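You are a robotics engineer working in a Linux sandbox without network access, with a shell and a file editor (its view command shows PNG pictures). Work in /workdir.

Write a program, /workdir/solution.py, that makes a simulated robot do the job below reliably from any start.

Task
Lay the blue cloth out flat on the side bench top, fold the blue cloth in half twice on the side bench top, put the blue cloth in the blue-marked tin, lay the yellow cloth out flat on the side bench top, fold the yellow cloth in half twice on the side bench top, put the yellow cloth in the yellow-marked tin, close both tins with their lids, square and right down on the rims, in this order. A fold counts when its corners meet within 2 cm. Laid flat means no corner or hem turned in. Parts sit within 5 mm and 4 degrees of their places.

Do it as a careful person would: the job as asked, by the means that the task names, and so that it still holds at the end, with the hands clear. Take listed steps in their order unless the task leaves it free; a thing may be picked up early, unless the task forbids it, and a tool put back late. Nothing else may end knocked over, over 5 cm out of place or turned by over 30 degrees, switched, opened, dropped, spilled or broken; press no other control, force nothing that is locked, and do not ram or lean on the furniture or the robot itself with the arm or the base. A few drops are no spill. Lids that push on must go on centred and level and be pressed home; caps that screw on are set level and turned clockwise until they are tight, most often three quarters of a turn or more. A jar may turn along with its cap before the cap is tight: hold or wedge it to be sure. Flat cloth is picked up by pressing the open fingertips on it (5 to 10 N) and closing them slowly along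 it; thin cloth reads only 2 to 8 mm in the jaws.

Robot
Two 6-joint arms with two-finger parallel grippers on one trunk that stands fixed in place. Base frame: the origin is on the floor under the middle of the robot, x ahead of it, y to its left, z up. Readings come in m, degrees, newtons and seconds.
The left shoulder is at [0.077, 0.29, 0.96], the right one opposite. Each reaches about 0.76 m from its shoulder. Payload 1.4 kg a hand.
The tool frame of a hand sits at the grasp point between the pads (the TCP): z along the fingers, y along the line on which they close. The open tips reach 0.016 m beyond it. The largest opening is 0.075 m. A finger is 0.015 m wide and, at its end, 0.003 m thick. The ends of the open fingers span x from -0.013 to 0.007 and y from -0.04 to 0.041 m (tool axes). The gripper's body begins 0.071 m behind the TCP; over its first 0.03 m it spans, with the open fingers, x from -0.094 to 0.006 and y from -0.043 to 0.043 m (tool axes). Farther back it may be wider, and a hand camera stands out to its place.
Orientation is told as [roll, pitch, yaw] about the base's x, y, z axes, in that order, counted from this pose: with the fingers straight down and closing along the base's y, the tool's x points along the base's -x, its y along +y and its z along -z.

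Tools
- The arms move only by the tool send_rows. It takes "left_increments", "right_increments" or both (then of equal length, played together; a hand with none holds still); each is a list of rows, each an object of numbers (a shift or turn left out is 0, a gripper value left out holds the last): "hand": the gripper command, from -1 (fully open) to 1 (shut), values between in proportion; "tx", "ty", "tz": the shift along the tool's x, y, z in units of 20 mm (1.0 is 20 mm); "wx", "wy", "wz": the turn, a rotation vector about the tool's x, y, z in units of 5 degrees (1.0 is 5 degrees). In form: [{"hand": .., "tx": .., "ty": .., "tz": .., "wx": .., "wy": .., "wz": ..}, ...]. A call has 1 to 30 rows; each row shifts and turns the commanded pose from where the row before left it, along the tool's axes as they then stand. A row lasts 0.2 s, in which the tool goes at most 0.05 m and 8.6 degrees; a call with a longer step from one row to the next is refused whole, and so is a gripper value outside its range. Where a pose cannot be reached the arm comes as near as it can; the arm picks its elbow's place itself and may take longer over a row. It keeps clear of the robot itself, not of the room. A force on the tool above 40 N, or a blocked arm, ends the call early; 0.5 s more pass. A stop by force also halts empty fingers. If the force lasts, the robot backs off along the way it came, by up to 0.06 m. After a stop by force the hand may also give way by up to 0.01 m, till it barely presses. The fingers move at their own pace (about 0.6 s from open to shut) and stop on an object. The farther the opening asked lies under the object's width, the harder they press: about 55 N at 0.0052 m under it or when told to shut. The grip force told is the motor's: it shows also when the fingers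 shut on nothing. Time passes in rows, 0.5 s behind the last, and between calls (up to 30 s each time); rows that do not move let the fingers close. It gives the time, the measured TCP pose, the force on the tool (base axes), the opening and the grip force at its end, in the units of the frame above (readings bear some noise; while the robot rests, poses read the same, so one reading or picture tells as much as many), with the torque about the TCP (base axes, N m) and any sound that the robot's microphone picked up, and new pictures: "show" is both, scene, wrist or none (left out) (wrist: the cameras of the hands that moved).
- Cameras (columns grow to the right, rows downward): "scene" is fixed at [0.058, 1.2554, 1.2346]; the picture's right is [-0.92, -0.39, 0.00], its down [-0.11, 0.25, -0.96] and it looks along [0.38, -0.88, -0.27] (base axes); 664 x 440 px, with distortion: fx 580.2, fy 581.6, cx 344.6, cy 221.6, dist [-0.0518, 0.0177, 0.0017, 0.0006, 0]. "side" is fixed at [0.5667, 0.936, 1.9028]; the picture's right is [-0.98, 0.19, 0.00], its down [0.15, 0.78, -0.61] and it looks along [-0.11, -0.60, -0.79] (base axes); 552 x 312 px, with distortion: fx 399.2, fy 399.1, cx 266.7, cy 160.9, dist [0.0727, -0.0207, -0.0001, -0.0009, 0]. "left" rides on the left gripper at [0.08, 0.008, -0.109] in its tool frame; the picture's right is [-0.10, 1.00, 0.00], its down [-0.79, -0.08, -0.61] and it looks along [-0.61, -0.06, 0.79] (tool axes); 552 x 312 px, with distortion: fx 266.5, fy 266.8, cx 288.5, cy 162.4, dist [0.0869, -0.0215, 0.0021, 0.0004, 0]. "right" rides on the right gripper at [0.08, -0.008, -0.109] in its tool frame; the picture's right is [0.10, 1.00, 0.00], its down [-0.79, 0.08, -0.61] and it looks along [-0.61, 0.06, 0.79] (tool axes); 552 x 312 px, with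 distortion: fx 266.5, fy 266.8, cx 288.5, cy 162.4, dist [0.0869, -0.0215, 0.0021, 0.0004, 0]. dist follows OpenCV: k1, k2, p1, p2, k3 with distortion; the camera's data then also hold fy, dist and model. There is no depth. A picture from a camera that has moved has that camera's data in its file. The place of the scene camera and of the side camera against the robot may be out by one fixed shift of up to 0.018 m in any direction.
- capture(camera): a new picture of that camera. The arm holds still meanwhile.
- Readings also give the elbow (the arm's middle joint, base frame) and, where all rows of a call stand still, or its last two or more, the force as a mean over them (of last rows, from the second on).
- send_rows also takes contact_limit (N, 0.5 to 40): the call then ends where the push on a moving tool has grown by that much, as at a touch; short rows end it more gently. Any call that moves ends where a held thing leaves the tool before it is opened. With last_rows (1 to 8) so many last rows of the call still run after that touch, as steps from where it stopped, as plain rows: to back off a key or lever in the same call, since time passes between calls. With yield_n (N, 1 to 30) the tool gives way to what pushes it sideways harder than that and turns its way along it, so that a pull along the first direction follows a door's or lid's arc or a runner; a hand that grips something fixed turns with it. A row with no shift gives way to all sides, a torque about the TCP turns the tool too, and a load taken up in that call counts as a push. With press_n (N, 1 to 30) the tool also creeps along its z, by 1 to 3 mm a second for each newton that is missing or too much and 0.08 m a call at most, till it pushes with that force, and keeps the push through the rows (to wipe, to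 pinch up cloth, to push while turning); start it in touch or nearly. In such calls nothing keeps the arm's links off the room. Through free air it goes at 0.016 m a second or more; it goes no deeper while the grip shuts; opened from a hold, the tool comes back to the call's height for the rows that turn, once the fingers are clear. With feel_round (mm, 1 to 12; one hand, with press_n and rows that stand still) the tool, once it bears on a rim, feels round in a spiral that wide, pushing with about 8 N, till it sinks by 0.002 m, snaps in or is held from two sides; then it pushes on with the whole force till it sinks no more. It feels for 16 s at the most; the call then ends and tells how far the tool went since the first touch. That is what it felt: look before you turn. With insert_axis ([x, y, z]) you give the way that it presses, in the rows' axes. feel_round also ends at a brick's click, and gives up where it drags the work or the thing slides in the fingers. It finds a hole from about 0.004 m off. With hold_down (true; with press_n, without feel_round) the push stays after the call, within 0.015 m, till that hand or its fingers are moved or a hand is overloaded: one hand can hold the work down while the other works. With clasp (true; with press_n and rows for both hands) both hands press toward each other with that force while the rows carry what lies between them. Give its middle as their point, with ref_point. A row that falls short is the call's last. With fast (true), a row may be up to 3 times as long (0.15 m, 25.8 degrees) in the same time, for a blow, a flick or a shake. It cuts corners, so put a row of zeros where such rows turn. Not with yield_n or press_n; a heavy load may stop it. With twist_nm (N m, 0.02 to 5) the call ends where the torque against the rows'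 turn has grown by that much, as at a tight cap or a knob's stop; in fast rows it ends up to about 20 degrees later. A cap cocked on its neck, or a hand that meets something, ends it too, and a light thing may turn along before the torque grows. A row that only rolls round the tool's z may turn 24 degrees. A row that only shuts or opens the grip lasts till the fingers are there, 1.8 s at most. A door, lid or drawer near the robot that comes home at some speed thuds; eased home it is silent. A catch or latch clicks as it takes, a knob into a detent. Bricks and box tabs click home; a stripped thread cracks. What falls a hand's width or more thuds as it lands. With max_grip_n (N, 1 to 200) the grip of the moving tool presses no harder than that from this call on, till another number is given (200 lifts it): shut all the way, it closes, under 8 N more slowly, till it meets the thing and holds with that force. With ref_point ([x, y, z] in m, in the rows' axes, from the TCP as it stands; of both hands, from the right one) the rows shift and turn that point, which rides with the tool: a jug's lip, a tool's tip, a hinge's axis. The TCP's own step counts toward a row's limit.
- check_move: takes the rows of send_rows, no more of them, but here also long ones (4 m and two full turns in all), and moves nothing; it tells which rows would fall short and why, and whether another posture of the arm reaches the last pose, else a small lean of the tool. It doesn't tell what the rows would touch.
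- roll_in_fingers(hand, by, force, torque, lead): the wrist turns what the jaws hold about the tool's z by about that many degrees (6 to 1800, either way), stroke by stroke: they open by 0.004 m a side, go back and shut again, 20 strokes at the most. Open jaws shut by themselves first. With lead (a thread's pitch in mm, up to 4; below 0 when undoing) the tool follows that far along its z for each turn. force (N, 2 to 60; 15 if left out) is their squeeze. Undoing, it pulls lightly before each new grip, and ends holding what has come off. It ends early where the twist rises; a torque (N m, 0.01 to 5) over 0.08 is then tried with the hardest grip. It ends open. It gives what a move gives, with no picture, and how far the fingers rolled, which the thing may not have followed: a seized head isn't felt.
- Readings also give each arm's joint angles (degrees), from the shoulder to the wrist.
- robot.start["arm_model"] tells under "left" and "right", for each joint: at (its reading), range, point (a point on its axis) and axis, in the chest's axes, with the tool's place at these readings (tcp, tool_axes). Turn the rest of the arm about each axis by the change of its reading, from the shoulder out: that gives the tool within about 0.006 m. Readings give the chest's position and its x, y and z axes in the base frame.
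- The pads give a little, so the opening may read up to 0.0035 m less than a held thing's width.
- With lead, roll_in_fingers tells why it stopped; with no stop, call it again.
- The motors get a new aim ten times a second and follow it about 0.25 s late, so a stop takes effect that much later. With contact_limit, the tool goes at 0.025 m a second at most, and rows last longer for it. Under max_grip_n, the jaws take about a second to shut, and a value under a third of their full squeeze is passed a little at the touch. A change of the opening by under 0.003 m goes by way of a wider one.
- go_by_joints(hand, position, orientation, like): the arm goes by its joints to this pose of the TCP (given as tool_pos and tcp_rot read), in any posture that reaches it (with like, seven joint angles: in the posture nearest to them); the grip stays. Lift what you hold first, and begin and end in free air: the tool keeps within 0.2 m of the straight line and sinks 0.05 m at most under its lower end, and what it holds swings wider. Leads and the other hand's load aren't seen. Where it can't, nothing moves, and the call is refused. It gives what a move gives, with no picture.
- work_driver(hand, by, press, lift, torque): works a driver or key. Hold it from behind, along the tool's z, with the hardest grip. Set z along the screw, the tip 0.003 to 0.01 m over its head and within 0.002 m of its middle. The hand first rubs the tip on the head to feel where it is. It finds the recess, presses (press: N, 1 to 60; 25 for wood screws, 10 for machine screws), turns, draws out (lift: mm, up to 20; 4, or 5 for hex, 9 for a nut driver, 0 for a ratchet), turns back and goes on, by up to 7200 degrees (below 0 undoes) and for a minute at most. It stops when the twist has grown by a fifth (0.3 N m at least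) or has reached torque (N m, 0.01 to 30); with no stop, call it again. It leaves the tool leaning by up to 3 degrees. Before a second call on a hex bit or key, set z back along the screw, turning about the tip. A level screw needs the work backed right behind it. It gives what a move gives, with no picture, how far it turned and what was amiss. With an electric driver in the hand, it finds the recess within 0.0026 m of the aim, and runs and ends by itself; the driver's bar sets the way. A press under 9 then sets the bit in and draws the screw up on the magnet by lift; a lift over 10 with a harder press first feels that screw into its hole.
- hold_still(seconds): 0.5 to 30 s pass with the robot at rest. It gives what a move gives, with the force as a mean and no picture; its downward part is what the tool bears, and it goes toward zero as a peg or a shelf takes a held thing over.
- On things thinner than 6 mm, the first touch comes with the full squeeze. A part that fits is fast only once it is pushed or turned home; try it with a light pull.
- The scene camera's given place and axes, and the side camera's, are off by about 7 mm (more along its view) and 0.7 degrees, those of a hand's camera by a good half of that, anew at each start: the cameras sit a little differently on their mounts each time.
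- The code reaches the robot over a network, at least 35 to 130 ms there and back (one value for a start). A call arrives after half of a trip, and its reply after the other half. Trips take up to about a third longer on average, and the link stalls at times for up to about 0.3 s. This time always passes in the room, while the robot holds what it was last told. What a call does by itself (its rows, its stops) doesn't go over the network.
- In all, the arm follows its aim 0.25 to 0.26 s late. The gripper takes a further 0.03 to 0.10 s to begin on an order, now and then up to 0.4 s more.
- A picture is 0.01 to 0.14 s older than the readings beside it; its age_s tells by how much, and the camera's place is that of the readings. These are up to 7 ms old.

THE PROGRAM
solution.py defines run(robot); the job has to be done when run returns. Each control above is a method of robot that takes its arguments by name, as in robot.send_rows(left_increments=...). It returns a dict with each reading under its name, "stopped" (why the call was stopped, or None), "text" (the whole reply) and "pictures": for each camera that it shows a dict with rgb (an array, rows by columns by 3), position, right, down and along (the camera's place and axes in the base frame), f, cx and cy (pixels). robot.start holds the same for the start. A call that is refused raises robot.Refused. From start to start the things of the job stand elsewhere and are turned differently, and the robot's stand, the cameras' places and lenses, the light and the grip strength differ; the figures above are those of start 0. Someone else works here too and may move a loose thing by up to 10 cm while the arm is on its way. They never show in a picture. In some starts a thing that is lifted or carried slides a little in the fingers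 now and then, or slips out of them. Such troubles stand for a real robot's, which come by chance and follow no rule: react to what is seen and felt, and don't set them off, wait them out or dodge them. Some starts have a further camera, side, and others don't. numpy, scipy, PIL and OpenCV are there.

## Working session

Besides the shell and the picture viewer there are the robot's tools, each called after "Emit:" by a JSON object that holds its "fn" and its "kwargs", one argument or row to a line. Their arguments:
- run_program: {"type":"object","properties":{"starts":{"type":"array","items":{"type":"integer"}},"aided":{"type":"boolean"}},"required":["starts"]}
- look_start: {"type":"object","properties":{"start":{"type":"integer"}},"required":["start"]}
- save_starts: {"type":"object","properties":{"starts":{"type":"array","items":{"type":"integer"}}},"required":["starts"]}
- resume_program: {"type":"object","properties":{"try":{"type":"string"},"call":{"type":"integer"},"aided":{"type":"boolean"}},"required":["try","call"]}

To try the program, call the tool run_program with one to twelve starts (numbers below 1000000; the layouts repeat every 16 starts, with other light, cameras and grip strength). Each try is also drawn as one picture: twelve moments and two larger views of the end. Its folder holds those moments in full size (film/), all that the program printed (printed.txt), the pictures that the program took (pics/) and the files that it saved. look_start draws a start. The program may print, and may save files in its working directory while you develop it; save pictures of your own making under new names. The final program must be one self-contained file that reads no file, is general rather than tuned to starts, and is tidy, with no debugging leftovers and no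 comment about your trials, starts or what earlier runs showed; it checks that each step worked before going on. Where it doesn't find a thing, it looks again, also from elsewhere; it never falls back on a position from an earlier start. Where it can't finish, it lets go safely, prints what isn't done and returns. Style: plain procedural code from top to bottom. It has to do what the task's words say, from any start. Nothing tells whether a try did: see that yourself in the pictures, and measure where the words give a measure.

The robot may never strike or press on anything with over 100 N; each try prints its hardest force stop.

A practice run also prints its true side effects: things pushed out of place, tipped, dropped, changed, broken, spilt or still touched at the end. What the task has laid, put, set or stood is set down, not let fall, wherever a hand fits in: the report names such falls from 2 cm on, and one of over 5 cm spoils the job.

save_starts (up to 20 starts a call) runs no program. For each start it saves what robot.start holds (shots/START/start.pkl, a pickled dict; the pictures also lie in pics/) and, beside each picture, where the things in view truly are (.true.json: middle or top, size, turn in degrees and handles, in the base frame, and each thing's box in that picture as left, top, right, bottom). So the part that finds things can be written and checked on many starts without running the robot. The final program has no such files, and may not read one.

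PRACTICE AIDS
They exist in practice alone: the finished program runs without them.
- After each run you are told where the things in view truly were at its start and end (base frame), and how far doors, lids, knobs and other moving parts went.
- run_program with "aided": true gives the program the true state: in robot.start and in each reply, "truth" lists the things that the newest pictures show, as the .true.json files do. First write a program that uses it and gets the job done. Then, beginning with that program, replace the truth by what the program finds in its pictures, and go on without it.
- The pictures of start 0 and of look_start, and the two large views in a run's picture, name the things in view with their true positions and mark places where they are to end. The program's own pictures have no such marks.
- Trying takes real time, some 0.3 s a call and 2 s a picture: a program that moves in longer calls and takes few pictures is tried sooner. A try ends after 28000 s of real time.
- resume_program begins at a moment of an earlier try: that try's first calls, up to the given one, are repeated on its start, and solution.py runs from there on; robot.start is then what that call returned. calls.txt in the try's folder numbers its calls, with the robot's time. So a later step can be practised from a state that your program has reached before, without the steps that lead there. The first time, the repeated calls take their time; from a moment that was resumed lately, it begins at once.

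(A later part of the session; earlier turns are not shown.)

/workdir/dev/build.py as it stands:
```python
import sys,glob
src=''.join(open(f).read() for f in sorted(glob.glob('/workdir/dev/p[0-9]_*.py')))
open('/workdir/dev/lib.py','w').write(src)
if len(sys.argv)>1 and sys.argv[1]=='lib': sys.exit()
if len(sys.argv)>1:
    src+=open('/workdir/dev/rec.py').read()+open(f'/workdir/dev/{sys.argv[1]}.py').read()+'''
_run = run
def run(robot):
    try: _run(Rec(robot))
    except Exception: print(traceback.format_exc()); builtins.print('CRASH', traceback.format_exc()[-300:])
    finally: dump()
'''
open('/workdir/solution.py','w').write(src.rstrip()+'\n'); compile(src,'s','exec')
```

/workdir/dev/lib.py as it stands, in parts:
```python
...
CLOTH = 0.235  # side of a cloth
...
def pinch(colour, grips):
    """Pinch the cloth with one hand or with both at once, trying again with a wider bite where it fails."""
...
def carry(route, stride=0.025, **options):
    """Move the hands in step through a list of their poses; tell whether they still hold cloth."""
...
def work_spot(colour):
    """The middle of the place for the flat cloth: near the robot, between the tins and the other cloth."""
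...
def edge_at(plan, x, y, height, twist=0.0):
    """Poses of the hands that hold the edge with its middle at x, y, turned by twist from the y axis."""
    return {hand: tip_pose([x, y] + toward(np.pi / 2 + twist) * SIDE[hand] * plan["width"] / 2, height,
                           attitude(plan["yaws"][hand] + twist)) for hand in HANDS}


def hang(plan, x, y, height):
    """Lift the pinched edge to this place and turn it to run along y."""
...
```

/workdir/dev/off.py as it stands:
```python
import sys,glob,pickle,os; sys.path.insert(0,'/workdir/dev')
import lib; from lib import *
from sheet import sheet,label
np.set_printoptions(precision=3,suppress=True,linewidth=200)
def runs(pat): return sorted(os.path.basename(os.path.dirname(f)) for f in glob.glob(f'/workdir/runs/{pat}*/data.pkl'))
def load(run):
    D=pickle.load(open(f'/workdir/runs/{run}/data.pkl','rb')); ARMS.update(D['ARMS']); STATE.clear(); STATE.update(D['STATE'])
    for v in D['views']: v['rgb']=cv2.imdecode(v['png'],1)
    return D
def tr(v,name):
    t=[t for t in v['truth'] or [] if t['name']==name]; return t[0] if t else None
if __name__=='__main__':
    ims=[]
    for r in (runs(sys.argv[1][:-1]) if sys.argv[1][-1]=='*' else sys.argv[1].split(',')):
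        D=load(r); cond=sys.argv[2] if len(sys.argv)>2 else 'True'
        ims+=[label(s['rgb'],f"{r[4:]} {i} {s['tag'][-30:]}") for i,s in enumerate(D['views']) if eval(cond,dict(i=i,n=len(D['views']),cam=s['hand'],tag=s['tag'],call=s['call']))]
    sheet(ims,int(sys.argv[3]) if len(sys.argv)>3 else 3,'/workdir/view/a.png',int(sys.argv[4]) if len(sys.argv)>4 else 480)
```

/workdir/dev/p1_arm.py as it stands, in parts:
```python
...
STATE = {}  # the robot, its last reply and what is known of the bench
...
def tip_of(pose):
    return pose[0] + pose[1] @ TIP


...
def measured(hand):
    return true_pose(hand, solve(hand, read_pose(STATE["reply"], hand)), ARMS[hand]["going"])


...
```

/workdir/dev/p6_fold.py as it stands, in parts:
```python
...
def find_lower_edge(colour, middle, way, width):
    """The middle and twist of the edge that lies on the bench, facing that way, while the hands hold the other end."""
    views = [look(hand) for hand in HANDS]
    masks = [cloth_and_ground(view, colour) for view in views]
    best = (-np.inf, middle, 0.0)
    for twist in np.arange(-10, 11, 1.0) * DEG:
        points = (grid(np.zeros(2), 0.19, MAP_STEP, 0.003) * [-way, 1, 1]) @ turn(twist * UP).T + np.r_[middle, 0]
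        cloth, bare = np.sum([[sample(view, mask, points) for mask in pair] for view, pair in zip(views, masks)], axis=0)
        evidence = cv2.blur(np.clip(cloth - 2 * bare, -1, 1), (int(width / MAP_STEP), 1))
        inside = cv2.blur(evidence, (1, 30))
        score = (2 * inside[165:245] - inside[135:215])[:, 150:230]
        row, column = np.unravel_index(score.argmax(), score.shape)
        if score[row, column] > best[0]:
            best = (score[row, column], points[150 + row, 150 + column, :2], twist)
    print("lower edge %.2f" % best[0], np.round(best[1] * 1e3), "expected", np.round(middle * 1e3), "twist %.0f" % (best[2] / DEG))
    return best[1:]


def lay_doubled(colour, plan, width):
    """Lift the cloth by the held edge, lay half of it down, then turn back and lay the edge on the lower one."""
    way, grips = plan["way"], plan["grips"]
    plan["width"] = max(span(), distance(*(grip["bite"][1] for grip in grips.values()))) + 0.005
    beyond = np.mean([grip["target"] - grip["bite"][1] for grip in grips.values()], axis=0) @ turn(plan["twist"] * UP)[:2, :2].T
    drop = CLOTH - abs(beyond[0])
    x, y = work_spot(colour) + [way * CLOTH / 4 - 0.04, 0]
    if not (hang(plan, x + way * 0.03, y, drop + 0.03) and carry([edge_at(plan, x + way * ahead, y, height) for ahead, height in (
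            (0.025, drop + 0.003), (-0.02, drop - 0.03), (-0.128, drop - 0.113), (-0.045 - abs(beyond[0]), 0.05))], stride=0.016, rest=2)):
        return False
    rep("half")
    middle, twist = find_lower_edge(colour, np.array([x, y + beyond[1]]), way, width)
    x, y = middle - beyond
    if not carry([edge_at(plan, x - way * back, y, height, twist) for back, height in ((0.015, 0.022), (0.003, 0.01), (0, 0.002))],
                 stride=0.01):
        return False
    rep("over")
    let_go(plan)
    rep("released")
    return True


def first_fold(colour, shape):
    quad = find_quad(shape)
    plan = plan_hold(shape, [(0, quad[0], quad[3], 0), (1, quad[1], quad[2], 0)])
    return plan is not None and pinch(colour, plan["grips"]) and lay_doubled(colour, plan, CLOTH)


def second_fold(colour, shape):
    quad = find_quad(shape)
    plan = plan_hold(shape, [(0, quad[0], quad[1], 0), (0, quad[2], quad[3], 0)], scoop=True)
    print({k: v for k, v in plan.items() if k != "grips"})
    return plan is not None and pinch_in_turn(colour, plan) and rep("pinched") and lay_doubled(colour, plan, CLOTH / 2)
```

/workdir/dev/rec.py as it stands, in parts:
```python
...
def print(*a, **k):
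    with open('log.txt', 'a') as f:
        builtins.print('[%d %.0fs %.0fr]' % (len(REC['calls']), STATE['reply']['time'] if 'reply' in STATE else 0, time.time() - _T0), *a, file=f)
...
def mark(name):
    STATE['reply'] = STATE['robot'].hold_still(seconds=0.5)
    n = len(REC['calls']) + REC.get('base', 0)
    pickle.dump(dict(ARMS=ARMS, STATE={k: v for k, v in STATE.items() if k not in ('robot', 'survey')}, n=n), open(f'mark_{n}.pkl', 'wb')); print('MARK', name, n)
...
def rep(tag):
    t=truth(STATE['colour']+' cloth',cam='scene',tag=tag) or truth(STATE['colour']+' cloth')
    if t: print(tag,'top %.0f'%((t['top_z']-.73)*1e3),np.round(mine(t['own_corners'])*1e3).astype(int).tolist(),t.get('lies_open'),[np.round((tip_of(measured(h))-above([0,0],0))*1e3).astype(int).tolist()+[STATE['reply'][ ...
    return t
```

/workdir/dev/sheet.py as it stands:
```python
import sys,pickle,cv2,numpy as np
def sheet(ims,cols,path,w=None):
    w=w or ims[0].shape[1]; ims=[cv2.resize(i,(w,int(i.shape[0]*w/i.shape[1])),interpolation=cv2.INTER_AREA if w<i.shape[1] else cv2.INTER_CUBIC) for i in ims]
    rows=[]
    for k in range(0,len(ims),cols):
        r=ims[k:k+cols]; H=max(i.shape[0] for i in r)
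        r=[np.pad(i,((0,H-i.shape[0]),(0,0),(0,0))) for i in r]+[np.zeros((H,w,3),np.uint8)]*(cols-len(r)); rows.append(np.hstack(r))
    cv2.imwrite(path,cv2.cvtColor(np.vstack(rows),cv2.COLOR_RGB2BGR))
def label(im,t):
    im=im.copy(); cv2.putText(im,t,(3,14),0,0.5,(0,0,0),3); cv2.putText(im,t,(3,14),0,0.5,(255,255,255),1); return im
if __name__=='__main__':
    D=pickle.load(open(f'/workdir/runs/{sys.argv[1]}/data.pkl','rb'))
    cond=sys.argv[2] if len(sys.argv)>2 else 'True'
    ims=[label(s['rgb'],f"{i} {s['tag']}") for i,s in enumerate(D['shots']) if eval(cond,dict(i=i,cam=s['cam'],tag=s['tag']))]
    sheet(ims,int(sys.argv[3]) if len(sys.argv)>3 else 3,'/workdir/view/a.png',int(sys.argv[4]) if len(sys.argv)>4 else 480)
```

View /workdir/view/a.png

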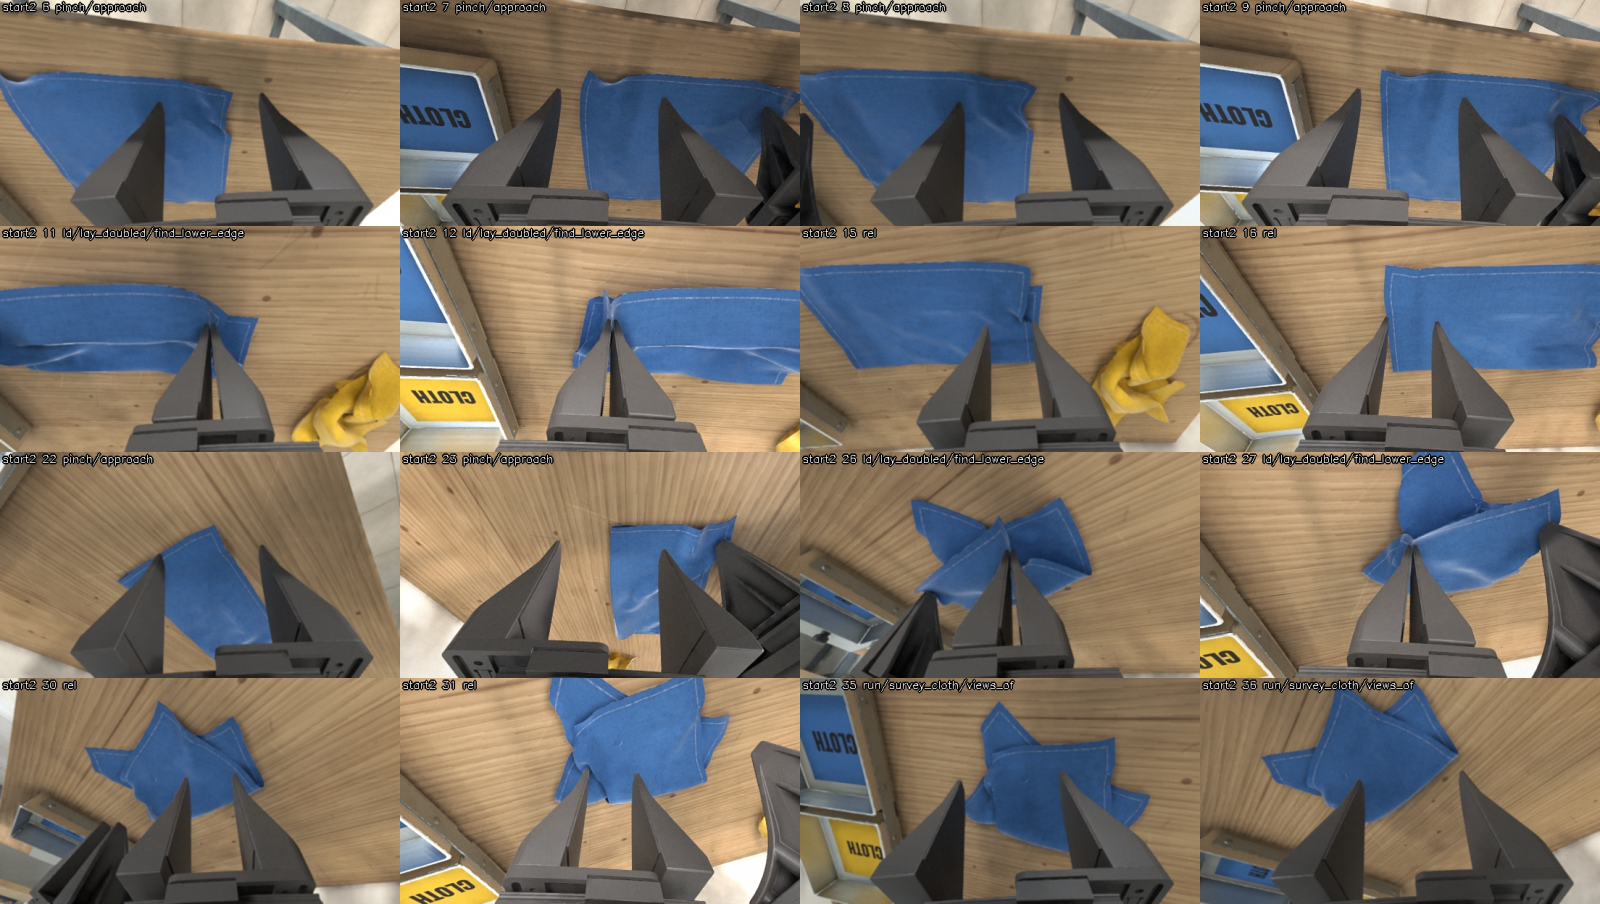

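```bash
cd /workdir; grep -h "cut short\|>>" runs/022*/log.txt runs/011*/log.txt runs/009*/log.txt | cut -c1-230 | sed 's/^\[[^]]*\]//' | sort | uniq -c | sort -rn | head -8
python3 - <<'E'
s=open('dev/p6_fold.py').read()
a=s.index('    x, y = work_spot(colour)'); b=s.index('    rep("over")')
s=s[:a]+'''    x, y = work_spot(colour) + [way * CLOTH / 4 - 0.04, 0]
    stiff = 0.028 * np.mean(np.cos(list(plan["yaws"].values())))  # so far the cloth sticks out behind the jaws
    turning, height = 0.118 - stiff, drop - 0.112 - stiff
    if not (hang(plan, x + way * 0.045, y, drop + 0.025) and carry([edge_at(plan, x + way * ahead, y, up) for ahead, up in (
            (0.04, drop - stiff / 2), (0, drop - stiff - 0.025), (-turning, height))], stride=0.016, rest=2)):
        return False
    rep("turn")
    if not carry([edge_at(plan, x - way * 0.012, y, height)], stride=0.016, rest=2):
        return False
    rep("half")
    middle, twist = find_lower_edge(colour, np.array([x, y + beyond[1]]), way, width)
    x, y = middle - beyond
    if not carry([edge_at(plan, x - way * back, y, up, twist) for back, up in ((0.04, 0.05), (0.015, 0.022), (0.003, 0.01), (0, 0.002))],
                 stride=0.01):
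        return False
'''+s[b:]
s=s.replace("score = (2 * inside[165:245] - inside[135:215])[:, 150:230]","score = (2 * inside[155:255] - inside[125:225])[:, 150:230]").replace("points[150 + row, 150","points[140 + row, 150")
s=s.replace('''pinch(colour, plan["grips"]) and lay''','''pinch(colour, plan["grips"]) and MARK(plan) and lay''').replace('rep("pinched") and lay','MARK(plan) and lay')
open('dev/p6_fold.py','w').write(s)
E
cat >> dev/rec.py <<'E'
def MARK(plan):
    STATE['plan']=plan; rep('pinched'); mark('pinched'); return True
E
python3 dev/build.py x_fold
```

```text
      2  move cut short: stopped in row 9 (left hand): the held thing left the tool; the commanded pose is now the measured one
      2  move cut short: stopped in row 3 (left hand): the held thing left the tool; the commanded pose is now the measured one
      1  move cut short: stopped in row 5 (right hand): the held thing left the tool; the commanded pose is now the measured one
      1  move cut short: stopped in row 19 (left hand): the held thing left the tool; the commanded pose is now the measured one
      1  move cut short: stopped in row 15 (left hand): the arm was blocked (arm near the robot's body); the commanded pose is now the measured one
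      1  move cut short: stopped in row 1 (right hand): the force on the tool passed its limit at 40 N (the readings are from after the stop); the commanded pose is now the measured one
      1  move cut short: stopped in row 1 (left hand): the arm was blocked (arm near the other arm); the commanded pose is now the measured one
      1  move cut short: out of reach
```

Emit:
{"fn": "resume_program", "kwargs": {
  "try": "011_start2",
  "call": 185,
  "aided": true
}}

```text
start 2: the program ran to its end; ended at 513 s after 113 calls; force stops 0; side effects: none; picture: runs/023_start2/film.png
truly, at the start (base frame, m): blue cloth middle [0.307, 0.226, 0.745], its own corners [[0.269, 0.335, 0.731], [0.321, 0.257, 0.731], [0.359, 0.08, 0.731], [0.24, 0.247, 0.733]], 42% lying open; side bench top top [0.484, -0.04, 0.73], turned -90.0 degrees; blue-marked tin top [0.354, -0.22, 0.733], turned -90.0 degrees; yellow cloth middle [0.537, 0.342, 0.744], its own corners [[0.426, 0.349, 0.731], [0.479, 0.336, 0.731], [0.64, 0.364, 0.731], [0.564, 0.425, 0.731]], 31% lying open; yellow-marked tin top [0.536, -0.22, 0.733], turned -90.0 degrees; square tin lid middle [0.396, -0.425, 0.747], turned -178.0 degrees; square tin lid middle [0.645, -0.42, 0.747], turned 7.0 degrees; strapped tin pair middle [0.445, -0.22, 0.75], turned -90.0 degrees
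truly, at the end (base frame, m): blue cloth middle [0.37, 0.065, 0.732], its own corners [[0.475, 0.203, 0.733], [0.494, -0.037, 0.731], [0.26, -0.057, 0.731], [0.248, 0.168, 0.733]], 95% lying open; side bench top top [0.484, -0.04, 0.73], turned -90.0 degrees; blue-marked tin top [0.354, -0.22, 0.733], turned -90.0 degrees; yellow cloth middle [0.537, 0.342, 0.744], its own corners [[0.426, 0.349, 0.731], [0.479, 0.336, 0.731], [0.64, 0.364, 0.731], [0.564, 0.425, 0.731]], 31% lying open; yellow-marked tin top [0.536, -0.22, 0.733], turned -90.0 degrees; square tin lid middle [0.396, -0.425, 0.747], turned -178.0 degrees; square tin lid middle [0.645, -0.42, 0.747], turned 7.0 degrees; strapped tin pair middle [0.445, -0.22, 0.75], turned -90.0 degrees
```

```bash
cd /workdir; dev/L 023 . 200; grep MARK runs/023*/log.txt; python3 dev/off.py '023*' "cam!='scene' and (tag=='rel' or 'lower' in tag or ('approach' in tag and call>50) or i==n-1 or i==n-2)" 4 400
```

```text
== 023_start2
[11] flat top 18 [[484, 207, 3], [497, -32, 1], [263, -48, 1], [264, 180, 1]] 0.95 []
[11] flat? area 1.00 hem 0.88 corners 2 [232 235 239 236.] [10 9 2 11.]
[24] move cut short: stopped in row 21 (right hand): the held thing left the tool
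[25] pinch left [0.25 0.17] yaw 11 lean 0 corner 3 off 9 F 5 gap 7.8
[26] pinch right [ 0.27 -0.06] yaw 4 lean 0 corner 2 off 29 F 3 gap 13.5
[47] move cut short: stopped in row 11 (left hand): the held thing left the tool
[48] pinch left [0.25 0.17] yaw 11 lean 0 corner 3 off 10 F 5 gap 32.0
[49] pinch right [ 0.27 -0.06] yaw 4 lean 0 corner 2 off 21 F 5 gap 32.2
[64] move cut short: stopped in row 23 (left hand): the held thing left the tool
[65] pinch left [0.25 0.17] yaw 11 lean 0 corner 3 off 12 F 4 gap 12.5
[66] pinch right [ 0.27 -0.06] yaw 4 lean 0 corner 2 off 37 F 5 gap 8.8
[68] False
[85] [[257.0, -63.0], [491.0, -40.0], [475.0, 199.0], [240.0, 161.0]]
[86] {'cost': (1.0289011180161158), 'yaws': {'left': (0.12519157487212507), 'right': (0.7770075080940955)}, 'way': -1, 'twist': 1.411763031132839, 'shift': 0.0, 'first': 'right'}
[97] pinch right [0.24 0.16] yaw -36 lean 6 corner 3 off 6 F 6 gap 2.1
[98] False
[112] [[257.0, -63.0], [492.0, -39.0], [469.0, 200.0], [233.0, 159.0]]
[86 468s 162r] MARK fold1 271
[113 513s 200r] MARK fold2 298
```

View /workdir/view/a.png

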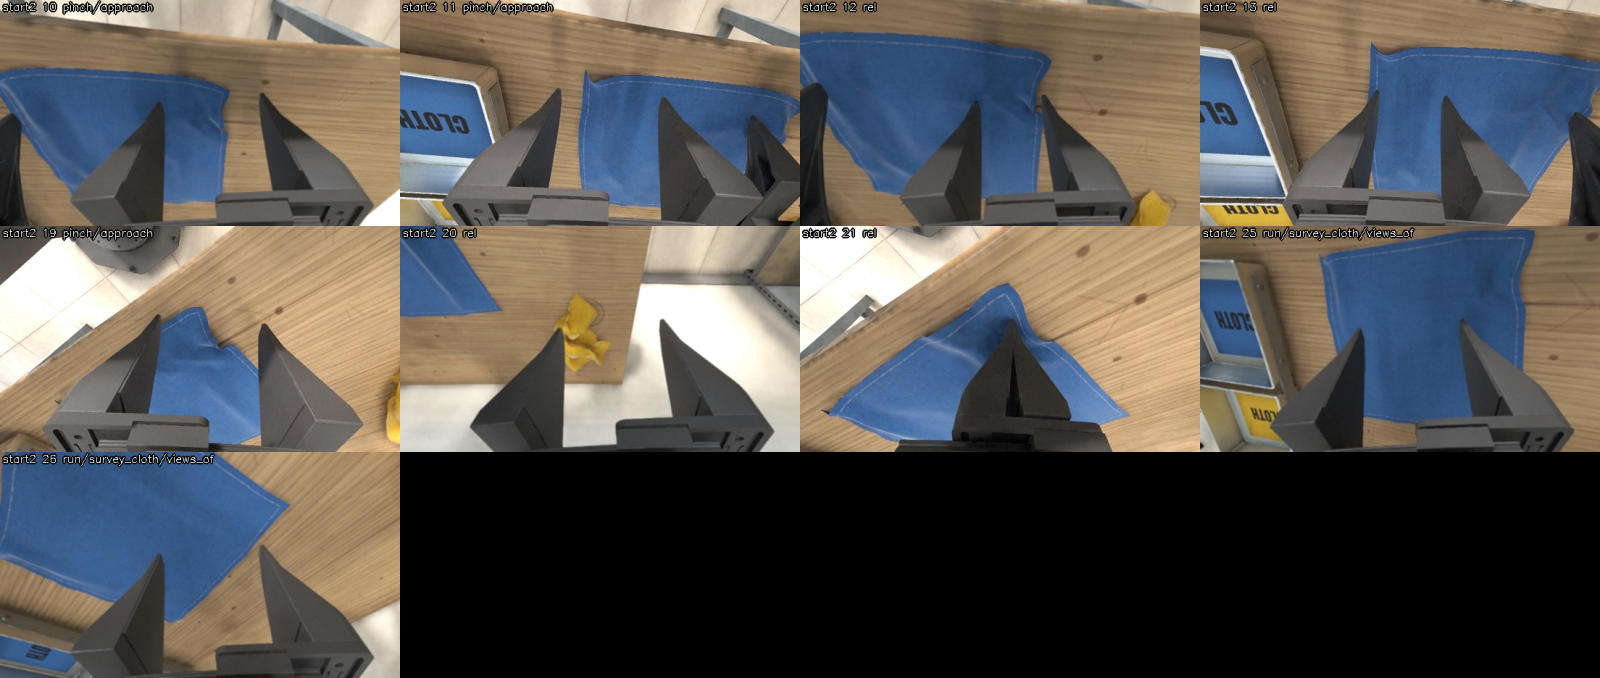

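```bash
cd /workdir; ls runs | tail -4; ls dev/p*; grep -n "def shut_on" -A22 dev/p4_hold.py | head -30; cd dev; python3 - <<'E'
from off import *
D=load('023_start2')
for i,c in enumerate(D['calls']):
    if 93<=i<=99 and c['name']=='send_rows':
        STATE['reply']=c['out']
        print(i,c['by'][-3:],c['out']['stopped'],*[(np.round(tip_of(measured(h))*1e3-[0,0,STATE['bench_z']*1e3]).tolist(),np.round(c['out'][h+'_contact_force']).tolist(),c['out'][h+'_finger_gap'],c['out'][h+'_gripper_force']) for h in ['right']])
E
```

```text
020_start2
021_start2
022_start2
023_start2
dev/p1_arm.py
dev/p2_vision.py
dev/p3_cloth.py
dev/p4_hold.py
dev/p5_flat.py
dev/p6_fold.py
dev/probe.pkl
90:def shut_on(grips):
91-    """Press the fingertips down and shut them slowly; return the hands that got nothing, open and lifted again."""
92-    paths, gaps = {}, {}
93-    for hand, grip in grips.items():
94-        outer, inner = grip["bite"]
95-        down = end = tip_pose((outer + inner) / 2, 0, grip["rotation"])
96-        if grip["scoop"]:
97-            end = leant(tip_pose(0.1 * outer + 0.9 * inner, 0, grip["rotation"]), 4 * DEG, heading(inner - outer))
98-        paths[hand] = straight(aimed(hand), down, 5) + [down] * 2 + straight(down, end, 20)
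99-        gaps[hand] = distance(outer, inner) * np.r_[np.ones(6), np.linspace(1, 0, 21)]
100-    done = play(paths, gaps, push=[0, 0, 0, 0, 0, PINCH_PUSH / 2, PINCH_PUSH], rest=3, free=False)
101-    for hand in grips:
102-        DEV(hand, grips[hand])
103-    missed = [hand for hand in grips if not (done and holds(hand))]
104-    if missed:
105-        play({hand: [aimed(hand)] * 6 for hand in missed}, {hand: gaps[hand][::-4] for hand in missed},
106-             push=PINCH_PUSH / 2 * done, free=False)
107-        rise(missed, 0.06, stride=0.02)
108-    return missed
109-
110-
111-def pinch(colour, grips):
112-    """Pinch the cloth with one hand or with both at once, trying again with a wider bite where it fails."""
93 ['settle', 'move', 'play'] None ([277.0, 164.0, 16.0], [-2.0, -2.0, 0.0], 0.0307, 0.0)
94 ['settle', 'move', 'play'] None ([270.0, 167.0, 16.0], [2.0, 3.0, -1.0], 0.0307, 0.0)
95 ['pinch', 'shut_on', 'play'] None ([267.0, 157.0, -1.0], [-2.0, -2.0, 6.0], 0.0021, 0.1)
97 ['pinch_in_turn', 'carry', 'play'] None ([262.0, 152.0, 5.0], [2.0, 3.0, -1.0], 0.0, 40.0)
```

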